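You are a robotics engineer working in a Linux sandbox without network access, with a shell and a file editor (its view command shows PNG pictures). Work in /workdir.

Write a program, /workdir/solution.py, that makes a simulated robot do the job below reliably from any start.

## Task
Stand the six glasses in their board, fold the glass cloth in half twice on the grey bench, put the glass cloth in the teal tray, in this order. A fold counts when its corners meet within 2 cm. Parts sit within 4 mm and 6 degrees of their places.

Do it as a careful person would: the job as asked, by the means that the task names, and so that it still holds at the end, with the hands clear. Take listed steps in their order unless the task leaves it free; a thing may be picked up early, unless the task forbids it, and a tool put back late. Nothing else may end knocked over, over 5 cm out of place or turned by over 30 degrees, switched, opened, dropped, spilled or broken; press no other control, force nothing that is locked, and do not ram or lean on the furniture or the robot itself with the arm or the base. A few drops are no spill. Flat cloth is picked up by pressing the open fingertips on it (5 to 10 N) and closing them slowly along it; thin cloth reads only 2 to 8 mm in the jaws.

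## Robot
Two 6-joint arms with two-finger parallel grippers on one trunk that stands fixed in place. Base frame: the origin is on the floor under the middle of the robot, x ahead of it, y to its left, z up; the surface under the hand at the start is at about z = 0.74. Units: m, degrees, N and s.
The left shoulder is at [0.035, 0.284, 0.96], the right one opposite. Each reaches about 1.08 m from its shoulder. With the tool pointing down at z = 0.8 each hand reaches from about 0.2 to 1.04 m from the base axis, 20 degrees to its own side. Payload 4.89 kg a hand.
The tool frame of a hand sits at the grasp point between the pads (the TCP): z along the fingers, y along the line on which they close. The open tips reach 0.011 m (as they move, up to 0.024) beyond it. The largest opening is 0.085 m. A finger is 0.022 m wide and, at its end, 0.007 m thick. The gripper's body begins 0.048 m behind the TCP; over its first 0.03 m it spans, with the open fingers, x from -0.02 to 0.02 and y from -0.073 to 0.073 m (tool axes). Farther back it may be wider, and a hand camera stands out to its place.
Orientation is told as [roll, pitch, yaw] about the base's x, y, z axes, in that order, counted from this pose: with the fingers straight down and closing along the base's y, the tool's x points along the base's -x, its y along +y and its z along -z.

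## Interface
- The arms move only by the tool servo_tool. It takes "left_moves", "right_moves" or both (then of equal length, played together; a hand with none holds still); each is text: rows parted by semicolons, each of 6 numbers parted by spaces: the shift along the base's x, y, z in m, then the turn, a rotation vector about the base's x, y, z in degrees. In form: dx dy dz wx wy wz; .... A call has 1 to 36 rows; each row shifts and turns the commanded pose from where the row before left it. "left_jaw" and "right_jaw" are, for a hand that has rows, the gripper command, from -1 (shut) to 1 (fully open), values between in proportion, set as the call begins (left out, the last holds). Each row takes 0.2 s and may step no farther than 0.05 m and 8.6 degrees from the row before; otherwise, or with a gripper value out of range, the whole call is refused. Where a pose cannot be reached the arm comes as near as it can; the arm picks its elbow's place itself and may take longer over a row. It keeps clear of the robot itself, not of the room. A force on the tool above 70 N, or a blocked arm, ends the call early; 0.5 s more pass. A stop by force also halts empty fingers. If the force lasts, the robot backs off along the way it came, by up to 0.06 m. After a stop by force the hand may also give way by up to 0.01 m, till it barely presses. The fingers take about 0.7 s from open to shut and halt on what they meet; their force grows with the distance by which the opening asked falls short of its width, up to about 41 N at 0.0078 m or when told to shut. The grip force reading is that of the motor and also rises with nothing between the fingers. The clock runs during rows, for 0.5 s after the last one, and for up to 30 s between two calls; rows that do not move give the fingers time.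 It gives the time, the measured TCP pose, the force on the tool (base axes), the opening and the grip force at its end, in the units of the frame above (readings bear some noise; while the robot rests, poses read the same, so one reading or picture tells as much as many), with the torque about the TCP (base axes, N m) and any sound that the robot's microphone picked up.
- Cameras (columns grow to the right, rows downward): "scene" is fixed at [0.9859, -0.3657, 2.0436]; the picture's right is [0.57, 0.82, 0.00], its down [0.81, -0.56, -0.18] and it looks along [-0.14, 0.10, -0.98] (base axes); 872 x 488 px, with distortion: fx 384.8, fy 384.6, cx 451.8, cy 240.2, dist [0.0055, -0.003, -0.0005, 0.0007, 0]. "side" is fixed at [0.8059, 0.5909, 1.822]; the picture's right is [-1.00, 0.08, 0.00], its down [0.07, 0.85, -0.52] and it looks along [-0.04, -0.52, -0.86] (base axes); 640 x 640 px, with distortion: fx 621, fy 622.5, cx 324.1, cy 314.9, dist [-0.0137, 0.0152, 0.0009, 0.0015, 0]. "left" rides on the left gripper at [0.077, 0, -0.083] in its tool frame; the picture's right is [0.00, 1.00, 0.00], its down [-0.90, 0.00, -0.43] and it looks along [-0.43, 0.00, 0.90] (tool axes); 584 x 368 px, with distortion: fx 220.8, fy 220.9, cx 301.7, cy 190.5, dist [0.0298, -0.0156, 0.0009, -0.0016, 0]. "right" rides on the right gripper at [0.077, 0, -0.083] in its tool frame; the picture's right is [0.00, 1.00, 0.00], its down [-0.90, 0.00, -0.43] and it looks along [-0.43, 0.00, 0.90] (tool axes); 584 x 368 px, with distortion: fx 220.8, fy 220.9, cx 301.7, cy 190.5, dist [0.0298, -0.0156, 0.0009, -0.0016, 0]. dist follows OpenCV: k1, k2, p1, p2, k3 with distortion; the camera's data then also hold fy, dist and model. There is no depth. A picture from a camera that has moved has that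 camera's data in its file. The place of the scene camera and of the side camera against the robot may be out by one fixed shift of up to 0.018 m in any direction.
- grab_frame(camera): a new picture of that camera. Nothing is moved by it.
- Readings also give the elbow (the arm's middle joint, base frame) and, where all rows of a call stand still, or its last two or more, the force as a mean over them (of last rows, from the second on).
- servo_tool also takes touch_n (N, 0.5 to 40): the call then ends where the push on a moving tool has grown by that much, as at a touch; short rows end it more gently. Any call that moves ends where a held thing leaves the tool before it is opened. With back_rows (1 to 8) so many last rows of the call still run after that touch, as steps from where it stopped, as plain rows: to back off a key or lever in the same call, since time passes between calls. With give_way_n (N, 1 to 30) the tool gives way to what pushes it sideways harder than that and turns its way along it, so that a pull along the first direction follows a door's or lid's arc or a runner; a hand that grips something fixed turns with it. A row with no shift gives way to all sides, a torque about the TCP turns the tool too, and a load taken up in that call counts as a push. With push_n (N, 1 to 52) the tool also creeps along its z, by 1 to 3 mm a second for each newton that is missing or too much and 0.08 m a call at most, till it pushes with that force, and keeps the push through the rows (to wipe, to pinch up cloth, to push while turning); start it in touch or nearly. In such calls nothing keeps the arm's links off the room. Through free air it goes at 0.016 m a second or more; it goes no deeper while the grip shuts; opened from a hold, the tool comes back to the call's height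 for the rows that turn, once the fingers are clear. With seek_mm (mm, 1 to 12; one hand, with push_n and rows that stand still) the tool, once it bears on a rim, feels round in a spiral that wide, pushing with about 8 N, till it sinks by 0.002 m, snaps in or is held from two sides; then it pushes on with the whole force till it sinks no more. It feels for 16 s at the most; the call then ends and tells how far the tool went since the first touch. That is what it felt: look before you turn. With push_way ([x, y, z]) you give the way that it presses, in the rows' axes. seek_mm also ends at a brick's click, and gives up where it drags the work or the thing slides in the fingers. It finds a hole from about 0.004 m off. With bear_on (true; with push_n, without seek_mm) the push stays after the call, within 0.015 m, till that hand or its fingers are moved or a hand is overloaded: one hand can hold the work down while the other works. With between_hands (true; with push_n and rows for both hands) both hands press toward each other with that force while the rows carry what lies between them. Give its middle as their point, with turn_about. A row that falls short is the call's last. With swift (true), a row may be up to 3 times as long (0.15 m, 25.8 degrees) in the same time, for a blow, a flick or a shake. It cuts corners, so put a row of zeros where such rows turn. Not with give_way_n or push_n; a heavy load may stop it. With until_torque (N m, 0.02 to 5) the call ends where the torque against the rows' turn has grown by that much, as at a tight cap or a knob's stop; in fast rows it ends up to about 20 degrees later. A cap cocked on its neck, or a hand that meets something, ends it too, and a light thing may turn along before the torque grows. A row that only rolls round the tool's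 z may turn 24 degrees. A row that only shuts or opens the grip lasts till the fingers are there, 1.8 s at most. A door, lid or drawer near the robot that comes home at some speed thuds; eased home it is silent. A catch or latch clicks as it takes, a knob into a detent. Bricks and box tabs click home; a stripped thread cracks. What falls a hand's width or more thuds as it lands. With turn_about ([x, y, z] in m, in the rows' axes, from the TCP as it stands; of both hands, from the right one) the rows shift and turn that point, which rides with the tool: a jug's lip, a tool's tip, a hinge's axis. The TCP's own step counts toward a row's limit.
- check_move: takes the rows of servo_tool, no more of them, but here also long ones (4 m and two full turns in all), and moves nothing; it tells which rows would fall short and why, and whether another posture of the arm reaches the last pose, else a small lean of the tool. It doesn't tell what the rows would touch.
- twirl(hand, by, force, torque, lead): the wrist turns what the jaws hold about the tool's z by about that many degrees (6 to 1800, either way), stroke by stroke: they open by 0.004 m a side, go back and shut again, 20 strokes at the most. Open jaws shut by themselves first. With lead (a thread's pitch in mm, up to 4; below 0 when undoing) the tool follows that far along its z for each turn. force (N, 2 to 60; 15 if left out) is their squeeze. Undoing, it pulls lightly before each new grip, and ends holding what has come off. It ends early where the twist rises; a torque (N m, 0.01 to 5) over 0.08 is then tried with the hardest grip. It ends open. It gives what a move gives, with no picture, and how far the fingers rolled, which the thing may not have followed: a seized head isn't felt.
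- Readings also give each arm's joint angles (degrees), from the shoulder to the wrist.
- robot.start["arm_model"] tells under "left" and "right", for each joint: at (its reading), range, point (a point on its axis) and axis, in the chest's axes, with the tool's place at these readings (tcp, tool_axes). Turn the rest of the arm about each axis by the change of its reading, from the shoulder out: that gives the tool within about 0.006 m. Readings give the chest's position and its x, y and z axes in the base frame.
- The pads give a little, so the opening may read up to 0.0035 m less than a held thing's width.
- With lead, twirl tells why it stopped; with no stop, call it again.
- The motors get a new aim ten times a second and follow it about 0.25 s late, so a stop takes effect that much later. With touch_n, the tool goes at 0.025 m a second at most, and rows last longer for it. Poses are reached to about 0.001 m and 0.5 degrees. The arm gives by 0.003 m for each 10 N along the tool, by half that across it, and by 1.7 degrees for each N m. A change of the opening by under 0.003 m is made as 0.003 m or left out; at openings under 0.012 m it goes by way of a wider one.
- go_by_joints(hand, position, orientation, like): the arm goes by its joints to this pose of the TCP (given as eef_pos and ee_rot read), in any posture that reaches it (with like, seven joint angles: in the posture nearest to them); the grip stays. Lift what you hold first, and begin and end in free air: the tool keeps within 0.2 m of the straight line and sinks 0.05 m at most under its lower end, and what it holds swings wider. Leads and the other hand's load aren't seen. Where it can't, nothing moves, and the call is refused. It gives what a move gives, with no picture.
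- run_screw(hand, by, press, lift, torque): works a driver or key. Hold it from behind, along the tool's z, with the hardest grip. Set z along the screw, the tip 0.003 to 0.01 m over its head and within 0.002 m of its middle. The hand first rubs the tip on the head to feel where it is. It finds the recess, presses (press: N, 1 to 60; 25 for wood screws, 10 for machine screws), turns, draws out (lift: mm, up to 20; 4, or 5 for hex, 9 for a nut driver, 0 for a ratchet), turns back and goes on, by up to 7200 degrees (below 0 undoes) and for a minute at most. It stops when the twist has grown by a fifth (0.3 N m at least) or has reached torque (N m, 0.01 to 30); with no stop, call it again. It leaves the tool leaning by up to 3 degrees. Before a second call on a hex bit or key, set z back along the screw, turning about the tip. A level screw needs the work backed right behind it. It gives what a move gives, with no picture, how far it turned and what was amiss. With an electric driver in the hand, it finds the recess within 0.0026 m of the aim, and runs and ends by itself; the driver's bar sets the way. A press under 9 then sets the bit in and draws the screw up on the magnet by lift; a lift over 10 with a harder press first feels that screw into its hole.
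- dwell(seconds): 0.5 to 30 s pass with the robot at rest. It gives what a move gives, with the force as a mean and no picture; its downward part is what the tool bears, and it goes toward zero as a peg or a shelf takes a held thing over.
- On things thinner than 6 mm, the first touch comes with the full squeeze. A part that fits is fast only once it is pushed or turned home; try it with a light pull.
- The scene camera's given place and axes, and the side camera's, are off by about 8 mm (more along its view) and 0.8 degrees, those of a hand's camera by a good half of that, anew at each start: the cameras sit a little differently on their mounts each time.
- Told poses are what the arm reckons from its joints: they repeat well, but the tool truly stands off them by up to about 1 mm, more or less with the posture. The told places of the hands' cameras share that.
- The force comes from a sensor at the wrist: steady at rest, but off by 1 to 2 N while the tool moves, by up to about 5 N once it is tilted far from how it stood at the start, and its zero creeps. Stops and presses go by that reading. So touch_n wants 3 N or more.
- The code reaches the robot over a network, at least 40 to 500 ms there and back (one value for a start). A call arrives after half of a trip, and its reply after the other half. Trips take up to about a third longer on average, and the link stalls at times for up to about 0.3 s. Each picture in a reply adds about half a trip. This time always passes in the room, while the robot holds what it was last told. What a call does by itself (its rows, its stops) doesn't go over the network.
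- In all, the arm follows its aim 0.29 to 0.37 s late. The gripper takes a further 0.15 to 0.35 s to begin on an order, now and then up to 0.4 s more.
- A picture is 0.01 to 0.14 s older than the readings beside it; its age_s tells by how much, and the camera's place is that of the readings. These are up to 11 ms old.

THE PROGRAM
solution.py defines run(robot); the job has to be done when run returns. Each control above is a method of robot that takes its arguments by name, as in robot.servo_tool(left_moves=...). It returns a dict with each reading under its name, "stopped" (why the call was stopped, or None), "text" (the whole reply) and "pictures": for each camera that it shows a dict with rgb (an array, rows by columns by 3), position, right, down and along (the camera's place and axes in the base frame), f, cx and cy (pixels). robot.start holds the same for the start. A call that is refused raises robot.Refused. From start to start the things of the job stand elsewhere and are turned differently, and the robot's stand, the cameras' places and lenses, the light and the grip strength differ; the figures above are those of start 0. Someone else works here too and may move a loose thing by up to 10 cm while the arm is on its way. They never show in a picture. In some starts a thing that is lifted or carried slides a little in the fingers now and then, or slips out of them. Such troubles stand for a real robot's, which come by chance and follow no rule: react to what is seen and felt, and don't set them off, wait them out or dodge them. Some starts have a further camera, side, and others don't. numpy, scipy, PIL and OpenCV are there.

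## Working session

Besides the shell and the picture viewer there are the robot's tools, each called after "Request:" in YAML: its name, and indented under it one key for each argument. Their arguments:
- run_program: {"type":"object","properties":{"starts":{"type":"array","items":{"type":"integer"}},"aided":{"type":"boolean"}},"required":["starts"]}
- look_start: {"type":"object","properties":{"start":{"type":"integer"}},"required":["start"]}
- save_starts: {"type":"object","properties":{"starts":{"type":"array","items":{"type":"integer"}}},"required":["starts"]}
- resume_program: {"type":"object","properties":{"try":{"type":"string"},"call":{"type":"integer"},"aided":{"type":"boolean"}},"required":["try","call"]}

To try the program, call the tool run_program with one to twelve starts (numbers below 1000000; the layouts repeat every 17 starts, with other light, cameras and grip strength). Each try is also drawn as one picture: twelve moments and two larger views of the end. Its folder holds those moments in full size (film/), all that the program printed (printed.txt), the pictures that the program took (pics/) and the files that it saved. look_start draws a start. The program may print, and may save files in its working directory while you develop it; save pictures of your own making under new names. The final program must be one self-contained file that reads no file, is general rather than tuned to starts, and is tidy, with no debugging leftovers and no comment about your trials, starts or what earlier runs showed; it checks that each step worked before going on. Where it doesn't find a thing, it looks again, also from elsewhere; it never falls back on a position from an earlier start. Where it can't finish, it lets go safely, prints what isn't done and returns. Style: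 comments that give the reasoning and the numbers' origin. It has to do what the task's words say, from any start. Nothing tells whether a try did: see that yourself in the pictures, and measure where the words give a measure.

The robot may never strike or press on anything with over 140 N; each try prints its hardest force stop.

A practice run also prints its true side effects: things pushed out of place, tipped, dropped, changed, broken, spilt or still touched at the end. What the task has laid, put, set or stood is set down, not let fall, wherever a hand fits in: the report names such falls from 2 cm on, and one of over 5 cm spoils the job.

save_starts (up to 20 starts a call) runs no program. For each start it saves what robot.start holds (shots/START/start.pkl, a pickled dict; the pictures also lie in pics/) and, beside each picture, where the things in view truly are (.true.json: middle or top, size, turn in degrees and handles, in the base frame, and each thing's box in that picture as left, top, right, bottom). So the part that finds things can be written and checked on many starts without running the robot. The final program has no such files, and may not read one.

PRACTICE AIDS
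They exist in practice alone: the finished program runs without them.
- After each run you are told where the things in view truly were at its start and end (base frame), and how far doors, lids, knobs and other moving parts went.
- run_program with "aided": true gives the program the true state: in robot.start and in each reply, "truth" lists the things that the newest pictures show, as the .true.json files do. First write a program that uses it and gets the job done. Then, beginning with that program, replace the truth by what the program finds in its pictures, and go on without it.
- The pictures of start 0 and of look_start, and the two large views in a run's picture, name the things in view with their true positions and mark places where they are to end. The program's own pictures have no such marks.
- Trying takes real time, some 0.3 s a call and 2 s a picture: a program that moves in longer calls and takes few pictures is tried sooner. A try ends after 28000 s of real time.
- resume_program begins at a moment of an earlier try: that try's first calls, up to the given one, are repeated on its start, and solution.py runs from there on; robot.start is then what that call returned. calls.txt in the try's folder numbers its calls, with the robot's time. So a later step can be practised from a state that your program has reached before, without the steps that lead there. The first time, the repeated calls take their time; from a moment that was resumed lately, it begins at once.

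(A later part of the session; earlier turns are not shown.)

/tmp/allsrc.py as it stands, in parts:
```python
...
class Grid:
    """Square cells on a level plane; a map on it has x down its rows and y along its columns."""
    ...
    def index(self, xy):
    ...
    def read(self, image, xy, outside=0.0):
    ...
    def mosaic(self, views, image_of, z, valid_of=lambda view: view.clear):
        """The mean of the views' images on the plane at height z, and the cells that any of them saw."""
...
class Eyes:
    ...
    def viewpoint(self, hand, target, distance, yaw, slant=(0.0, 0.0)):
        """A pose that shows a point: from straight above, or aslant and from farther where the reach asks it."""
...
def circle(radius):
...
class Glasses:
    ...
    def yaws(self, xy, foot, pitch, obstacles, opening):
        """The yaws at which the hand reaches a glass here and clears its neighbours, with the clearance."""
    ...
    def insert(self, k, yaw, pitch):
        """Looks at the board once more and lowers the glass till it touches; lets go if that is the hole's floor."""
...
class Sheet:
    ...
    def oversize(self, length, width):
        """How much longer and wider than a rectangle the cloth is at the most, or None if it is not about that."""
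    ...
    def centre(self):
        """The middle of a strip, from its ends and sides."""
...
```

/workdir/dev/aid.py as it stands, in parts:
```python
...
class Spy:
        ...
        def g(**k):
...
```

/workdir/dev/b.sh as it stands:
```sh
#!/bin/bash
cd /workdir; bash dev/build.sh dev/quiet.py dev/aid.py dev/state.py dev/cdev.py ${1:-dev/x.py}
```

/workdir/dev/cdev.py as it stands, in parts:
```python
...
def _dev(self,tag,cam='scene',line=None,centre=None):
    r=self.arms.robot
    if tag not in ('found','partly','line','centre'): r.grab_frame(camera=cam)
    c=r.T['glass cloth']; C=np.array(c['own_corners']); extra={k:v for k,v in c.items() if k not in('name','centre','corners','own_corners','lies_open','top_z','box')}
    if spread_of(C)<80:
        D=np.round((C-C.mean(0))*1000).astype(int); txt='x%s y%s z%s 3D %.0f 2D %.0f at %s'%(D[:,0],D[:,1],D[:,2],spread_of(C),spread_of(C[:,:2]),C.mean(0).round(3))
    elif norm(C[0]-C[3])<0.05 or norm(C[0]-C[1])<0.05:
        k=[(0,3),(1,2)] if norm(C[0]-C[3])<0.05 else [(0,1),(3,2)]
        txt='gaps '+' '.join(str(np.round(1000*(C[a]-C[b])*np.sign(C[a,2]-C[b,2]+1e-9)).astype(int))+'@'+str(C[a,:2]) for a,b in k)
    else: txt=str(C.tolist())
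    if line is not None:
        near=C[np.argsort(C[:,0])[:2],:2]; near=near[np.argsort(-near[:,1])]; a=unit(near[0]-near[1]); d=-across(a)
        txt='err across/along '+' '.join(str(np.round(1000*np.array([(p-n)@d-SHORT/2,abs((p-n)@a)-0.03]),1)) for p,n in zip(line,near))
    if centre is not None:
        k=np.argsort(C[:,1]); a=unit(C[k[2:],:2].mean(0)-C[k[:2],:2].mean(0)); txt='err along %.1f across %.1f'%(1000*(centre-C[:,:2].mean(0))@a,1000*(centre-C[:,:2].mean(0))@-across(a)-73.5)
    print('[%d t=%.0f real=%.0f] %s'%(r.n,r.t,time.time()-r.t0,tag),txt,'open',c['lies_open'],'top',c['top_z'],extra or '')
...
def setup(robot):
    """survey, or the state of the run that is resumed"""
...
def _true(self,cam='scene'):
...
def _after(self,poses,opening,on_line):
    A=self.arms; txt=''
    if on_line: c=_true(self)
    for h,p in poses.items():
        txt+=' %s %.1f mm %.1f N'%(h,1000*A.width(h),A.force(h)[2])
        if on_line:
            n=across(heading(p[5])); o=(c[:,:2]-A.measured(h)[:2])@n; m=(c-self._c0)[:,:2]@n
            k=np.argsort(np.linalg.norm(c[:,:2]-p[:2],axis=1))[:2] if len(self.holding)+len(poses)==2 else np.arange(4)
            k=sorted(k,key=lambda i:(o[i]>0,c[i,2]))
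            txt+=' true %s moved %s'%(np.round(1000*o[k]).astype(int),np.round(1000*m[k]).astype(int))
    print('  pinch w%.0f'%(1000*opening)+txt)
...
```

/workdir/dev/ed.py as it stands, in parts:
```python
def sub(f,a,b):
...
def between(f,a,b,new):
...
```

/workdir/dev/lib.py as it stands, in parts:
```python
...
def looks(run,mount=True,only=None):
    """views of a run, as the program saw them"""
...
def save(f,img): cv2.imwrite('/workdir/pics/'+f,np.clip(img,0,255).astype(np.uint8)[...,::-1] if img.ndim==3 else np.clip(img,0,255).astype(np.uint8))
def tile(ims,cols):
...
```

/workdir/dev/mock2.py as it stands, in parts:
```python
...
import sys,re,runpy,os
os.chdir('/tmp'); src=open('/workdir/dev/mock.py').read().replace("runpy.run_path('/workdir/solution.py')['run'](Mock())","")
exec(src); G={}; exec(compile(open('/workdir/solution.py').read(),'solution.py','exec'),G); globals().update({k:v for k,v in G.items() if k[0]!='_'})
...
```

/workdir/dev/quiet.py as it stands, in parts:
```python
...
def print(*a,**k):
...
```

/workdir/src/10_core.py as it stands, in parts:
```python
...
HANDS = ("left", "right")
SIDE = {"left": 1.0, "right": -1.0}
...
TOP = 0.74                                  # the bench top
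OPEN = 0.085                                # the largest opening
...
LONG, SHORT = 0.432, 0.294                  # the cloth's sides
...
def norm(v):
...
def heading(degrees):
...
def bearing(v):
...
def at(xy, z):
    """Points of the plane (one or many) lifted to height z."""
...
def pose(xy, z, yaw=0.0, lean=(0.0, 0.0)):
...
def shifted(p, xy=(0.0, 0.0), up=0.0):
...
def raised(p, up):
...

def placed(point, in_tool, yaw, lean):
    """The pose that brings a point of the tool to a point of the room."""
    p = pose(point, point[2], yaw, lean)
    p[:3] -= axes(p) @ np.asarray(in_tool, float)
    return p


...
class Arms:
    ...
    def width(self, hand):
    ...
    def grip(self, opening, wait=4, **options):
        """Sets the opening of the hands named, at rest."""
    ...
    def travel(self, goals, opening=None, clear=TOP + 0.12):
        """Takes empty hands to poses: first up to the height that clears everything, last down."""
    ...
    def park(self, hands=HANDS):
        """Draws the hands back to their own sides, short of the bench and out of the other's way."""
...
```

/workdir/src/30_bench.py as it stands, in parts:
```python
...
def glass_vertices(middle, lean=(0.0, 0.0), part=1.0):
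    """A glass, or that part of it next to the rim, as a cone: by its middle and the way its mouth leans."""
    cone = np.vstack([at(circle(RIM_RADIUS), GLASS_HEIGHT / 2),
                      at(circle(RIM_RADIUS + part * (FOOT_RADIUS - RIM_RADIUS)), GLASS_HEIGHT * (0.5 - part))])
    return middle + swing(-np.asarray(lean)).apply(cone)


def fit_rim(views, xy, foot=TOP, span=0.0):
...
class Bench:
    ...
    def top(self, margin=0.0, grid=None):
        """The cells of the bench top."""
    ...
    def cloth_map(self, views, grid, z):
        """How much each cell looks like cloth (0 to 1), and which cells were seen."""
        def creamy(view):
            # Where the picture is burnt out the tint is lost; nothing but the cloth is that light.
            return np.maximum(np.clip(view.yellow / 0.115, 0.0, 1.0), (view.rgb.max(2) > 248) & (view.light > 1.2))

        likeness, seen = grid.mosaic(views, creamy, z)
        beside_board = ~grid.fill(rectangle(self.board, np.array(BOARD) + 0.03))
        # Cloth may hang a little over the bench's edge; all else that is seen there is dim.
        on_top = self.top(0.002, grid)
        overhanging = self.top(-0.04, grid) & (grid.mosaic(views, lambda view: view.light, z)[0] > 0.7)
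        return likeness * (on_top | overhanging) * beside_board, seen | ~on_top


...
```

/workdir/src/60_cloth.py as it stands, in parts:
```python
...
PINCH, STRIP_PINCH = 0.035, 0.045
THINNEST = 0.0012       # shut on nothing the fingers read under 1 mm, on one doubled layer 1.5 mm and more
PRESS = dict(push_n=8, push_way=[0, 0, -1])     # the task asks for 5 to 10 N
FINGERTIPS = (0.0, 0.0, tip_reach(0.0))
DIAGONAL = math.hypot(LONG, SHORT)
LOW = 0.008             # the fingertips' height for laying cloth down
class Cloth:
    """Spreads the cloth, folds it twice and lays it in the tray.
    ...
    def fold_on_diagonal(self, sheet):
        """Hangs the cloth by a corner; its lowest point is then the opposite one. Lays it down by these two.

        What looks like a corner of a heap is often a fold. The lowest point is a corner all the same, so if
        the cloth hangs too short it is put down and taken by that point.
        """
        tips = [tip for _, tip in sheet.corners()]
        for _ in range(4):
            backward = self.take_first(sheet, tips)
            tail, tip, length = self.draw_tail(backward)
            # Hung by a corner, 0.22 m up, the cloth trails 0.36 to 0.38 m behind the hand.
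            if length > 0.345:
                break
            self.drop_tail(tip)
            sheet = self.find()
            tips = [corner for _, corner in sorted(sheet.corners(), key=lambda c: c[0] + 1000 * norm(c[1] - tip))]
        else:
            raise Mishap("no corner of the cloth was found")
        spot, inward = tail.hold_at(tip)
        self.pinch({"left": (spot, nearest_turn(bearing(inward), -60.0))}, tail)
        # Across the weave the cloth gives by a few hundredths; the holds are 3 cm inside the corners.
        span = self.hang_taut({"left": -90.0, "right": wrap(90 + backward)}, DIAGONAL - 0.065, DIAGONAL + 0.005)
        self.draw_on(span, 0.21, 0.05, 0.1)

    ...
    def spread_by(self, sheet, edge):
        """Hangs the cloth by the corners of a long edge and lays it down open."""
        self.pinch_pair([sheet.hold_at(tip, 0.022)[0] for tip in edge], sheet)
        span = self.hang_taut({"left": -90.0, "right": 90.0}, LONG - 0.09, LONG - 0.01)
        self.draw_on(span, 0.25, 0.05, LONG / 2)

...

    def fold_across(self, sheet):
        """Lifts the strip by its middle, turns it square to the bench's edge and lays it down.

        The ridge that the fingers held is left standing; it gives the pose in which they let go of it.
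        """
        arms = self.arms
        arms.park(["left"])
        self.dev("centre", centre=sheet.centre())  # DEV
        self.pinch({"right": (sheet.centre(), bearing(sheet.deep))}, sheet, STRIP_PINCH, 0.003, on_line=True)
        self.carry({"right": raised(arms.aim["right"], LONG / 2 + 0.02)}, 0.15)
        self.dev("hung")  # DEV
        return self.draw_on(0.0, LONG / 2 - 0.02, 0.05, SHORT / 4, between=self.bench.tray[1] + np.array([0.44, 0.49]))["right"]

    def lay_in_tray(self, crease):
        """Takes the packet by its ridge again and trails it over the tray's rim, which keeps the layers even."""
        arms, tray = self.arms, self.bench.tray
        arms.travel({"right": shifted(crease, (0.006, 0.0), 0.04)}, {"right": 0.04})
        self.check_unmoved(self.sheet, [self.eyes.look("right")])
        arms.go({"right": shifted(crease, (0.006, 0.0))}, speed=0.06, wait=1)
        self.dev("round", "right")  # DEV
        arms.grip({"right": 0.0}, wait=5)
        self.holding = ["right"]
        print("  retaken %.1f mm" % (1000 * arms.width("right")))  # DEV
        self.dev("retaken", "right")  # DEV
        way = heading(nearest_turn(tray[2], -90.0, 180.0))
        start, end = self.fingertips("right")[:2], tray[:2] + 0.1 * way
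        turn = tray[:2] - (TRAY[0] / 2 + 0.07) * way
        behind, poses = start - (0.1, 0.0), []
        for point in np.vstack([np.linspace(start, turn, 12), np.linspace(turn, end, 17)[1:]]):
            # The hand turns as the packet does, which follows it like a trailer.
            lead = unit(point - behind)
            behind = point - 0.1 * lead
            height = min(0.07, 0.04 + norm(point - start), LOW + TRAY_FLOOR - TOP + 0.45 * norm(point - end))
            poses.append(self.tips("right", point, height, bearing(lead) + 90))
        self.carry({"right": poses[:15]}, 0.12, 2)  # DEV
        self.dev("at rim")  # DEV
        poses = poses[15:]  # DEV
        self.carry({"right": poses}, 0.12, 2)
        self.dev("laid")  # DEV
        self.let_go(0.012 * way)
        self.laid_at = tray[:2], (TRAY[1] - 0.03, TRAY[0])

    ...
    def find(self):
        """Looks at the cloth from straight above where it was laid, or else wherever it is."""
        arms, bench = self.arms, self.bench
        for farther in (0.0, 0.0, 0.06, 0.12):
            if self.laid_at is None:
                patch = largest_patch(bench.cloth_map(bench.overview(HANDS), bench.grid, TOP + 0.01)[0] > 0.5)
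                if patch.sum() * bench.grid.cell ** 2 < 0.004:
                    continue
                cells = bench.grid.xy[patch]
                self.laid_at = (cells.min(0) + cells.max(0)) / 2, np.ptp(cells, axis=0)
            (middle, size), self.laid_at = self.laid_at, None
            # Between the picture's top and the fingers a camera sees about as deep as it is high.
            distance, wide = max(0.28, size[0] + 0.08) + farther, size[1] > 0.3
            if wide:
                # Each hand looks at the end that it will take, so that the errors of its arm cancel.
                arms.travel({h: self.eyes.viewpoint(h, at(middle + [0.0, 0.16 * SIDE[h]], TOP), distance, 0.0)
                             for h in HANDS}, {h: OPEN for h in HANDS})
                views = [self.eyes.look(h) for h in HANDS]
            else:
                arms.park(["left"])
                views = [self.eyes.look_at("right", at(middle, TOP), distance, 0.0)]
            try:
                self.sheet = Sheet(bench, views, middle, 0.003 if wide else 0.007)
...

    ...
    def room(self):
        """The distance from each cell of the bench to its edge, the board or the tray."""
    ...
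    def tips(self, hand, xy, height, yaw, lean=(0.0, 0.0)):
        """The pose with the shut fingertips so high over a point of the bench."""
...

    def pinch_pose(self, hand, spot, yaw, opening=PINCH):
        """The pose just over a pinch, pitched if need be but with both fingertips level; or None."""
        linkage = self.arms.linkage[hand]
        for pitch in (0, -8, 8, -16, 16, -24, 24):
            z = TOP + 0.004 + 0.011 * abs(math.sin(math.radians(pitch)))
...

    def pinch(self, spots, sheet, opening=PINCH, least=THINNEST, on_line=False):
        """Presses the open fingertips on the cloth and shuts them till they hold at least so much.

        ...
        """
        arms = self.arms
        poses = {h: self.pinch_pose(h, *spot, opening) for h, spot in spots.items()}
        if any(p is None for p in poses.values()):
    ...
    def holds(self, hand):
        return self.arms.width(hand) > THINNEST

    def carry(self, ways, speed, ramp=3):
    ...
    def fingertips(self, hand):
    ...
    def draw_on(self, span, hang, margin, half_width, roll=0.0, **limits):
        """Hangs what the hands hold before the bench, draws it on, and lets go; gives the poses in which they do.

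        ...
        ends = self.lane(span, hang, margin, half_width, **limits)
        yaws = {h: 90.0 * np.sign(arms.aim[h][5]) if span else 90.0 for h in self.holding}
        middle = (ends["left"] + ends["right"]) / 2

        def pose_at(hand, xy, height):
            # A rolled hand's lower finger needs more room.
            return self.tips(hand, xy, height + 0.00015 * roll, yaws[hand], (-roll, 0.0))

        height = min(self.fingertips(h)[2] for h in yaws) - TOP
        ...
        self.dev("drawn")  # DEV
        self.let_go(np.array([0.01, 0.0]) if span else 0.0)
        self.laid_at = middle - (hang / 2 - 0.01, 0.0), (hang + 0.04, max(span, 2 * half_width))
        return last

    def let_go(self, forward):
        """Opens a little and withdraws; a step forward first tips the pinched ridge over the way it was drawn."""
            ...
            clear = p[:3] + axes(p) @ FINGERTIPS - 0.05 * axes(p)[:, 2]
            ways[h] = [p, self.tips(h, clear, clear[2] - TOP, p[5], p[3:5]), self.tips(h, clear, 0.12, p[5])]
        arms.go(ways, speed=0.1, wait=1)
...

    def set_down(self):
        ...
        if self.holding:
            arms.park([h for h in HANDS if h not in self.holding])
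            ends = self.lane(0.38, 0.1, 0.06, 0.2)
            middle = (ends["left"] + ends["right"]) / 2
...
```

View /workdir/pics/a.png

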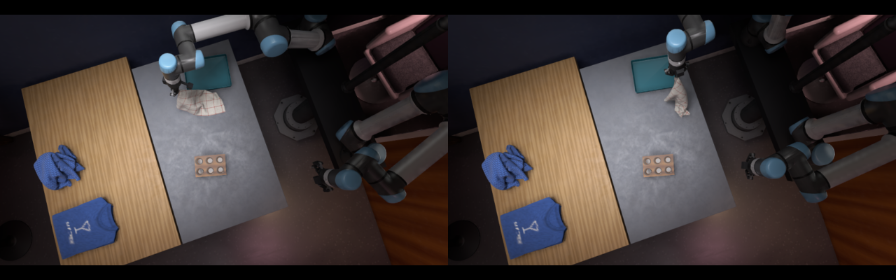

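```bash
cd /workdir; cat > /tmp/e.py <<'E'
import sys; sys.path.insert(0,'/workdir/dev')
from ed import *
sub('src/30_bench.py','''        # Cloth may hang a little over the bench's edge; all else that is seen there is dim.
        on_top = self.top(0.002, grid)
        overhanging = self.top(-0.04, grid) & (grid.mosaic(views, lambda view: view.light, z)[0] > 0.7)
''','''        # Cloth may hang a little over the bench's near edge; the floor that is seen there is dim.
        on_top = self.top(0.002, grid)
        overhanging = (self.top(-0.04, grid) & (grid.xy[..., 0] < self.edge + 0.004)
                       & (grid.mosaic(views, lambda view: view.light, z)[0] > 0.7))
''')
sub('src/10_core.py','''def placed(point,''','''def turned(p, about, degrees):
    """A pose turned about the vertical through a point."""
    turn = Rotation.from_euler("z", degrees, degrees=True).as_matrix()[:2, :2]
    return pose(about + turn @ (p[:2] - about), p[2], p[5] + degrees, turn @ p[3:5])


def pitch_of(p):
    """How far the fingers swing away from the camera's side."""
    return float(p[3:5] @ heading(p[5]))


def placed(point,''')
F='src/60_cloth.py'
between(F,'    def fold_across(self','    def lay_in_tray','''    def fold_across(self, sheet):
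        """Lifts the strip by both ends of its middle line, turns it square to the bench's edge and lays it down.

        Held at one point only, its halves would splay. It gives the middle of the ridge that the fingers held.
        """
        arms, middle, yaw = self.arms, sheet.centre(), bearing(sheet.deep)
        self.dev("centre", centre=sheet.centre())  # DEV
        # One hand stands behind the other; they lean apart so that the left forearm passes the right wrist.
        self.pinch({"left": (middle + HALF_SPAN * sheet.deep, yaw - 180, (8, 4, 0)),
                    "right": (middle - HALF_SPAN * sheet.deep, yaw, (16, 20, 24))}, sheet, STRIP_PINCH, on_line=True)
        left, right = (self.fingertips(h)[:2] for h in HANDS)
        lifted = {h: raised(arms.aim[h], LONG / 2 + 0.02) for h in HANDS}
        self.carry(lifted, 0.15)
        self.dev("hung")  # DEV
        self.carry({h: [turned(p, middle, s * (90 - yaw)) for s in np.linspace(0, 1, 10)] for h, p in lifted.items()}, 0.1)
        return self.draw_on(norm(left - right), LONG / 2 - 0.02, 0.05, SHORT / 4, between=self.bench.tray[1] + np.array([0.44, 0.49]))

''')
sub(F,'''DIAGONAL = math''','''HALF_SPAN = 0.048       # from the strip's middle to each hand; that leaves 25 mm to its sides
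DIAGONAL = math''')
sub(F,'''def pinch_pose(self, hand, spot, yaw, opening=PINCH):''','''def pinch_pose(self, hand, spot, yaw, pitches=(0, -8, 8, -16, 16, -24, 24), opening=PINCH):''')
sub(F,'''for pitch in (0, -8, 8, -16, 16, -24, 24):''','''for pitch in pitches:''')
sub(F,'''self.pinch_pose(h, *spot, opening)''','''self.pinch_pose(h, *spot, opening=opening)''')
sub(F,'''            return self.tips(hand, xy, height + 0.00015 * roll, yaws[hand], (-roll, 0.0))
''','''            lean = pitches[hand] * heading(yaws[hand]) - (roll, 0.0)
            return self.tips(hand, xy, height + 0.00016 * norm(lean), yaws[hand], lean)
''')
sub(F,'''        yaws = {h: 90.0 * np.sign(arms.aim[h][5]) if span else 90.0 for h in self.holding}
''','''        yaws = {h: 90.0 * np.sign(arms.aim[h][5]) for h in HANDS}
        pitches = {h: pitch_of(arms.aim[h]) for h in HANDS}
''')
sub(F,'''            # A rolled hand's lower finger needs more room.''','''            # A leaning hand's lowest corner needs more room.''')
sub(F,'''        self.let_go(np.array([0.01, 0.0]) if span else 0.0)
''','''        self.let_go(np.array([0.01, 0.0]) if span > SHORT / 2 else 0.0)
''')
sub(F,'''        return last

''','''        return middle

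''')
sub(F,'''gives the poses in which they do.''','''gives the point between them.''')
sub(F,'''self.tips(h, clear, 0.12, p[5])]''','''self.tips(h, clear, 0.12, p[5], pitch_of(p) * heading(p[5]))]''')
sub(F,'''        arms.travel({"right": shifted(crease, (0.006, 0.0), 0.04)}''','''        crease = self.tips("right", crease, LOW, 90.0)
        arms.travel({"right": shifted(crease, (0.006, 0.0), 0.04)}''')
sub(F,'''        return self.arms.width(hand) > THINNEST
''','''        return self.arms.width(hand) > EMPTY
''')
sub(F,'''THINNEST = 0.0012       # shut on nothing the fingers read under 1 mm, on one doubled layer 1.5 mm and more
''','''EMPTY, THINNEST = 0.0008, 0.0013        # shut on nothing the fingers read up to 0.7 mm, on cloth 1.4 mm and more
''')
sub(F,'''            arms.park([h for h in HANDS if h not in self.holding])
''','''            for h in set(HANDS) - set(self.holding):
                arms.grip({h: PINCH})       # it may still hold a thin edge
                arms.park([h])
''')
sub(F,'''DIAGONAL - 0.065, DIAGONAL + 0.005)''','''DIAGONAL - 0.065, DIAGONAL + 0.01)''')
sub(F,'''LONG - 0.09, LONG - 0.01)''','''LONG - 0.09, LONG)''')
sub(F,'''            if wide:
                # Each hand looks at the end that it will take, so that the errors of its arm cancel.
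                arms.travel({h: self.eyes.viewpoint(h, at(middle + [0.0, 0.16 * SIDE[h]], TOP), distance, 0.0)
                             for h in HANDS}, {h: OPEN for h in HANDS})
''','''            # Each hand looks at the end that it will take, so that the errors of its arm cancel.
            poses = {h: self.eyes.viewpoint(h, at(middle + [0.0, 0.16 * SIDE[h]], TOP), distance, 0.0) for h in HANDS}
            if wide and all(p is not None for p in poses.values()):
                arms.travel(poses, {h: OPEN for h in HANDS})
''')
sub('dev/cdev.py','''k=np.argsort(np.linalg.norm(c[:,:2]-p[:2],axis=1))[:2] if len(self.holding)+len(poses)==2 else np.arange(4)''','''k=np.argsort(np.linalg.norm(c[:,:2]-p[:2],axis=1))[:2] if opening<0.044 else np.arange(4)''')
E
python3 /tmp/e.py; cat > dev/x_f2.py <<'E'
def run(robot):
    robot,A,E,B,resumed=setup(robot)
    try:
        C=Cloth(A,E,B); c=_true(C); C.laid_at=(c[:,:2].mean(0)+(0.07,0),(0.17,0.43))
        sh=C.find(); sh.oversize(LONG,SHORT/2); crease=C.fold_across(sh); C.find().oversize(LONG/2,SHORT/2); C.dev_close(); print('PACKET',robot.n)
        C.lay_in_tray(crease); C.find().oversize(LONG/2,SHORT/2)
    except (Trouble,Mishap) as e: print('TROUBLE',e)
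    print('done',robot.n,robot.t)
E
bash dev/b.sh dev/x_f2.py; python3 dev/mock2.py 16 2>&1 | tail -8 | cut -c1-200
```

```text
  lane y -0.030 inside 0.060 room 0.084 slant 0
  left aim -8.5  right aim 6.5  pinch w45 left 5.0 mm 0.0 N true [327 146 118 205] moved [0 0 0 0] right 5.0 mm 0.0 N true [-325 -144 -116 -203] moved [0 0 0 0]
  left lines -14.5 8.5
  right lines -15.0 8.5
  lane y -0.024 inside 0.047 room 0.001 slant 0
  close 114
  retaken 5.0 mm
ok 206.00000000000006
```

Request:
resume_program:
  try: "043_start12"
  call: 220
  aided: true

```text
start 12: the program ran to its end; ended at 479 s after 53 calls; force stops 0; side effects: none; picture: runs/049_start12/film.png
truly, at the start (base frame, m): tasting board middle [0.809, 0.263, 0.75], turned -27.0 degrees; tasting glass middle [0.522, 0.305, 0.77], turned 127.0 degrees; tasting glass middle [0.651, 0.163, 0.77], turned -5.0 degrees; tasting glass middle [0.59, -0.035, 0.77], turned -42.0 degrees; tasting glass middle [0.559, 0.206, 0.77], turned 0.0 degrees; tasting glass middle [0.699, -0.005, 0.77], turned 46.0 degrees; tasting glass middle [0.606, 0.283, 0.77], turned -37.0 degrees; glass cloth middle [0.647, -0.143, 0.761], its own corners [[0.637, -0.041, 0.75], [0.723, -0.073, 0.742], [0.672, -0.156, 0.782], [0.527, -0.256, 0.744]], 27% lying open; grey bench top [0.78, -0.15, 0.74], turned -90.0 degrees; linen tray top [0.743, -0.516, 0.744], turned -69.0 degrees; teal tray middle [0.743, -0.516, 0.752], turned -69.0 degrees
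truly, at the end (base frame, m): tasting board middle [0.809, 0.263, 0.75], turned -27.0 degrees; tasting glass middle [0.766, 0.32, 0.776], turned 127.0 degrees; tasting glass middle [0.88, 0.263, 0.776], turned -5.0 degrees; tasting glass middle [0.737, 0.264, 0.776], turned -42.0 degrees; tasting glass middle [0.794, 0.234, 0.776], turned 0.0 degrees; tasting glass middle [0.852, 0.206, 0.776], turned 46.0 degrees; tasting glass middle [0.823, 0.292, 0.776], turned -34.0 degrees; glass cloth middle [0.743, -0.506, 0.748], its own corners [[0.841, -0.415, 0.745], [0.806, -0.411, 0.747], [0.793, -0.394, 0.745], [0.794, -0.391, 0.752]], 29% lying open; grey bench top [0.78, -0.15, 0.74], turned -90.0 degrees; linen tray top [0.743, -0.516, 0.744], turned -69.0 degrees; teal tray middle [0.743, -0.516, 0.752], turned -69.0 degrees
done 53 478.6
```

```bash
cd /workdir; W=190 bash dev/cl.sh 049_start12
```

```text
== 049_start12
[5 t=384] found gaps [-2 -8 1]@[514 190 ] [15 -12 1]@[508 -240 ] open 500 top 756
 oversize [7. 11. 11. 11. 12. 13. 13. 14. 16.] [6. 7. 8. 8. 8. 8. 7. 7. 6. 5. 5. 5. 5. 4. 1.]
[5 t=384] centre err along -2.1 across -11.6 open 0.5 top 0.756
 moved? gone 0.0 come 42.9 cm2
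 left aim 0.5 right aim -6.0 pinch w45 left 2.7 mm 7.7 N true [-212 -198 187 196] moved [11 17 -20 -23] right 7.5 mm 8.1 N true [-182 -191 217 203] moved [20 23 -11 -17]
 left lines -29.0 32.0
 right lines -30.5 37.0
[17 t=406] hung x[19 7 -14 -13] y[4 -4 -9 11] z[-19 4 8 9] 3D 45 2D 35 at [516 -37 776] open 70 top 994
 lane y -36 inside 50 room 168 slant 0
[22 t=422] drawn x[-22 -4 12 13] y[21 12 -15 -19] z[-2 -2 -2 5] 3D 54 2D 53 at [493 -106 743] open 270 top 766
[27 t=434] found x[-21 -4 13 14] y[21 11 -14 -19] z[-2 -2 -2 5] 3D 54 2D 53 at [491 -106 743] open 280 top 759
 oversize [11. 26. 24. 20. 20. 18. 17. 14. 14.] [18. 36. 33. 34. 30. 30. 28. 25. 25. 22. 19. 16. 15. 12. 9.]
 close 29
PACKET 29
[33 t=443] round x[-21 -4 13 14] y[21 11 -14 -19] z[-2 -2 -2 5] 3D 54 2D 53 at [491 -106 743] open 280 top 759
 retaken 2.0 mm
[35 t=446] retaken x[-23 -1 11 12] y[22 11 -15 -18] z[-2 -2 -2 5] 3D 54 2D 53 at [494 -106 743] open 270 top 758
[37 t=453] at rim x[23 10 -15 -17] y[23 -2 -11 -11] z[-2 -2 -2 6] 3D 53 2D 52 at [831 -280 743] open 240 top 819
[39 t=457] laid x[32 -2 -15 -15] y[-12 -8 9 12] z[-2 0 -2 5] 3D 53 2D 53 at [808 -403 747] open 280 top 764
[44 t=466] partly x[32 -2 -15 -14] y[-12 -8 9 12] z[-2 0 -2 5] 3D 53 2D 53 at [808 -403 747] open 290 top 762
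[53 t=479] found x[32 -2 -15 -14] y[-12 -8 9 12] z[-2 0 -2 5] 3D 53 2D 53 at [808 -403 747] open 290 top 762
 oversize [14. 15. 17. 18. 21. 24. 31. 33. 6.] [7. 11. 12. 14. 17. 20. 21. 24. 25. 26. 27. 28. 28. 30. 30.]
```

```bash
cd /workdir; ls runs/049_start12/pics | grep png | awk -F_ '$1>=235' | tr '\n' ' '; cat > /tmp/a.py <<'E'
exec(open('dev/lib.py').read())
V=looks('049_start12'); print([(v.n,v.hand,v.file[-13:]) for v in V])
ims=[cv2.resize(v.rgb*(230/np.percentile(v.rgb,99)),(500,315)) for v in V[:9]]
save('a.png',tile(ims,3))
E
python3 /tmp/a.py
```

```text
260_right.png 261_scene.png 262_scene.png 264_left.png 265_right.png 267_left.png 268_right.png 273_scene.png 274_left.png 275_right.png 277_scene.png 282_scene.png 287_right.png 289_right.png 291_right.png 293_right.png 296_right.png 298_scene.png 300_scene.png 305_right.png 307_left.png 308_right.png 310_left.png 311_right.png 314_right.png [(4, 'left', '/264_left.png'), (5, 'right', '265_right.png'), (7, 'left', '/267_left.png'), (8, 'right', '268_right.png'), (14, 'left', '/274_left.png'), (15, 'right', '275_right.png'), (27, 'right', '287_right.png'), (29, 'right', '289_right.png'), (31, 'right', '291_right.png'), (44, 'right', '305_right.png'), (46, 'left', '/307_left.png'), (47, 'right', '308_right.png'), (49, 'left', '/310_left.png'), (50, 'right', '311_right.png'), (53, 'right', '314_right.png')]
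```

View /workdir/pics/a.png

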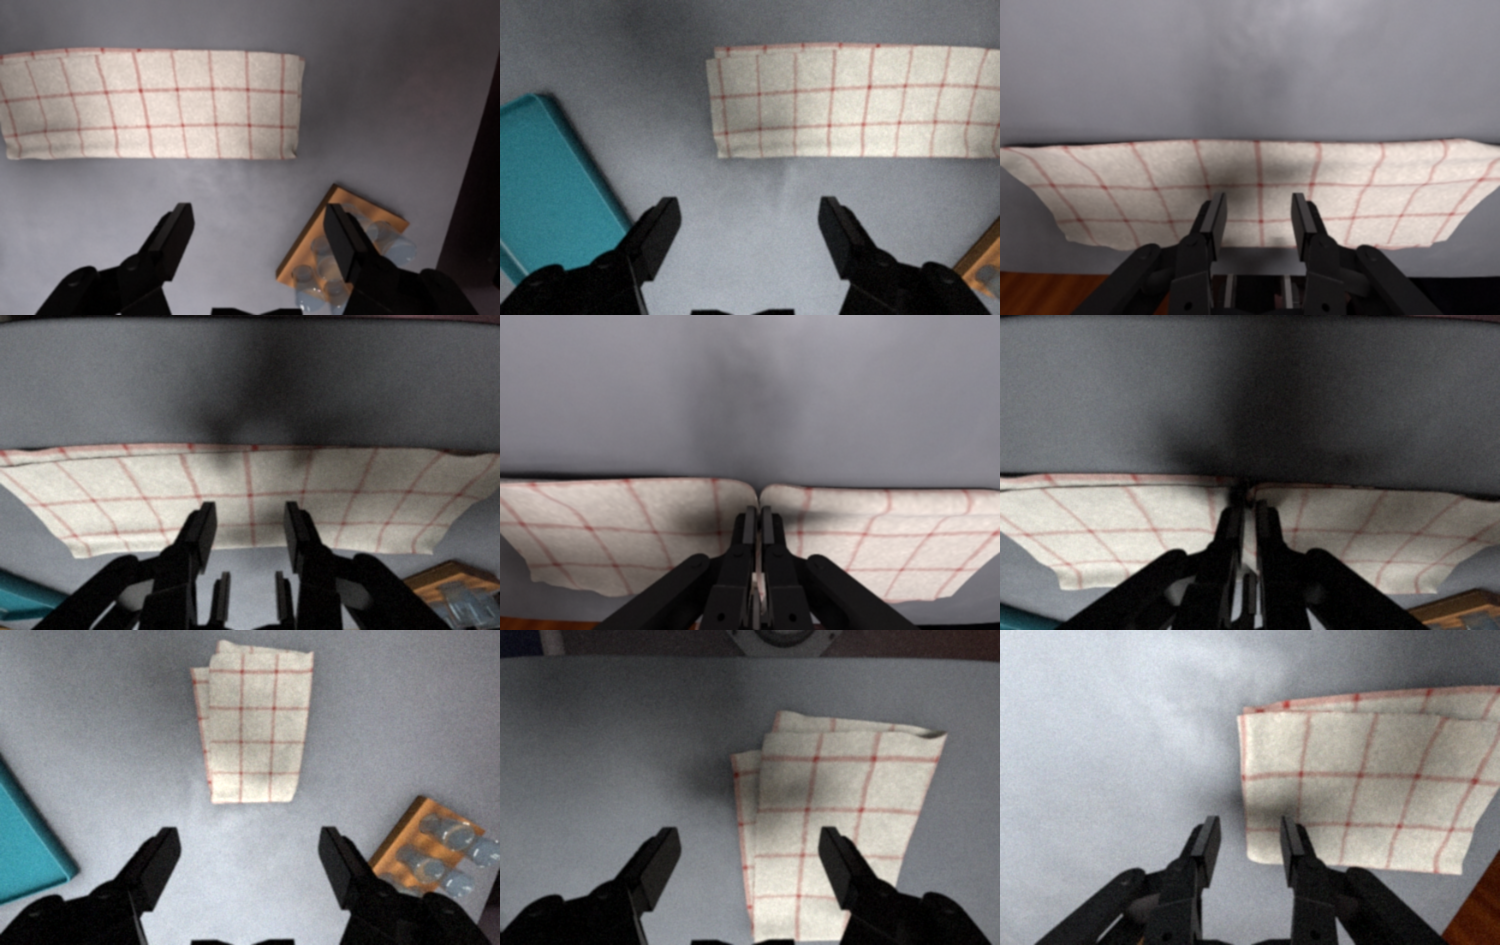

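```bash
cd /workdir; cat > /tmp/a.py <<'E'
exec(open('dev/lib.py').read())
ims=[]
for s,n in ((47,242),(49,247),(37,287),(50,258),(38,256),(40,245),(25,271),(34,311)):
    V=looks('046_start%d'%s,only=[n-1,n]); v=V[0]
    c=[t for t in v.j['truth'] if t['name']=='glass cloth'][0]; C=np.array(c['own_corners'])
    m=np.array(c['centre'][:2]); g=Grid(m-(0.1,0.25),m+(0.1,0.25),0.0007)
    im=np.dstack([g.mosaic(V,lambda v:v.rgb[...,k]/np.percentile(v.rgb[...,k],98)*220,TOP+0.004)[0] for k in range(3)]); im=np.ascontiguousarray(im)
    for k,p in enumerate(C):
        q=g.index(p)[::-1].astype(int); cv2.circle(im,tuple(int(x) for x in q),3,[(255,0,0),(0,255,0),(0,0,255),(255,255,0)][k],-1)
    cv2.putText(im,str(s),(5,20),0,0.7,(255,255,0),2); ims.append(im)
save('a.png',tile(ims,2))
E
python3 /tmp/a.py
```

```text
(no output)
```

View /workdir/pics/a.png

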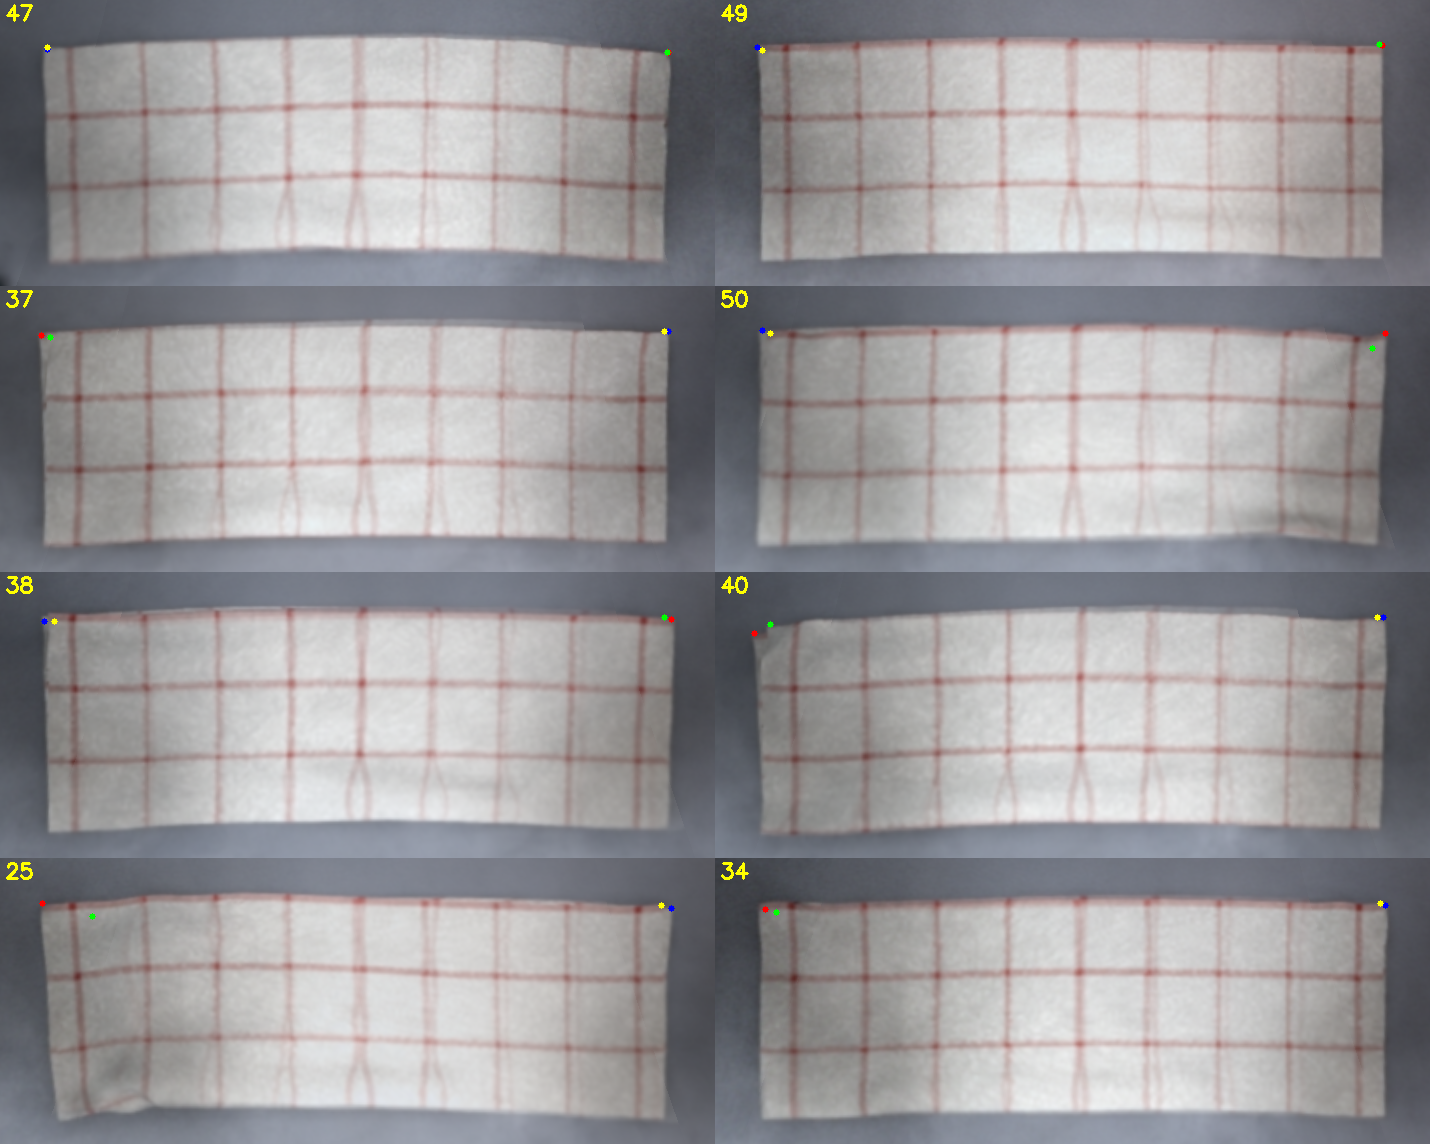

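```bash
cd /workdir; for s in 47 49 37 50 38 40 25 34; do echo -n "$s: "; W=170 bash dev/cl.sh 046_start$s | python3 -c "
import sys,re,json,numpy as np
out=[];sp=''
for l in sys.stdin:
    if 'span' in l: sp=l.strip()[5:]
    m=re.search(r'taut (\[\[.*\]\])',l)
    if m: C=np.array(json.loads(m.group(1))); out.append('%s %s'%(sorted(np.argsort(-C[:,2])[:2].tolist()),sp))
    m=re.search(r'found (\[\[.*\]\]) open (9\d\d|1\d*) ',l)
    if m: C=np.array(json.loads(m.group(1))); out.append('flat d02-d13 %.0f'%(np.linalg.norm(C[0]-C[2])-np.linalg.norm(C[1]-C[3])))
print(out)"; done
```

```text
47: ['[1, 3] 0.504 pull 1.8', '[0, 3] 0.384 pull 2.4', 'flat d02-d13 5']
49: ['[1, 3] 0.473 pull 1.9', '[1, 2] 0.394 pull 1.6', 'flat d02-d13 18']
37: ['[0, 2] 0.504 pull 1.6', '[1, 2] 0.371 pull 3.7', 'flat d02-d13 44', '[0, 3] 0.406 pull 3.0', 'flat d02-d13 72']
50: ['[0, 2] 0.502 pull 1.6', '[0, 3] 0.355 pull 1.7', '[1, 2] 0.398 pull 2.3']
38: ['[1, 3] 0.497 pull 1.7', '[0, 2] 0.481 pull 1.6', '[1, 2] 0.371 pull 2.6', 'flat d02-d13 52']
40: ['[0, 2] 0.500 pull 2.3', '[1, 2] 0.378 pull 3.4', '[0, 3] 0.406 pull 1.8']
25: ['[0, 2] 0.507 pull 1.8', '[1, 2] 0.368 pull 2.5', 'flat d02-d13 55']
34: ['[0, 2] 0.515 pull 2.1', '[2, 3] 0.372 pull 2.7', '[1, 3] 0.492 pull 1.9', '[1, 2] 0.401 pull 2.8', 'flat d02-d13 2']
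```

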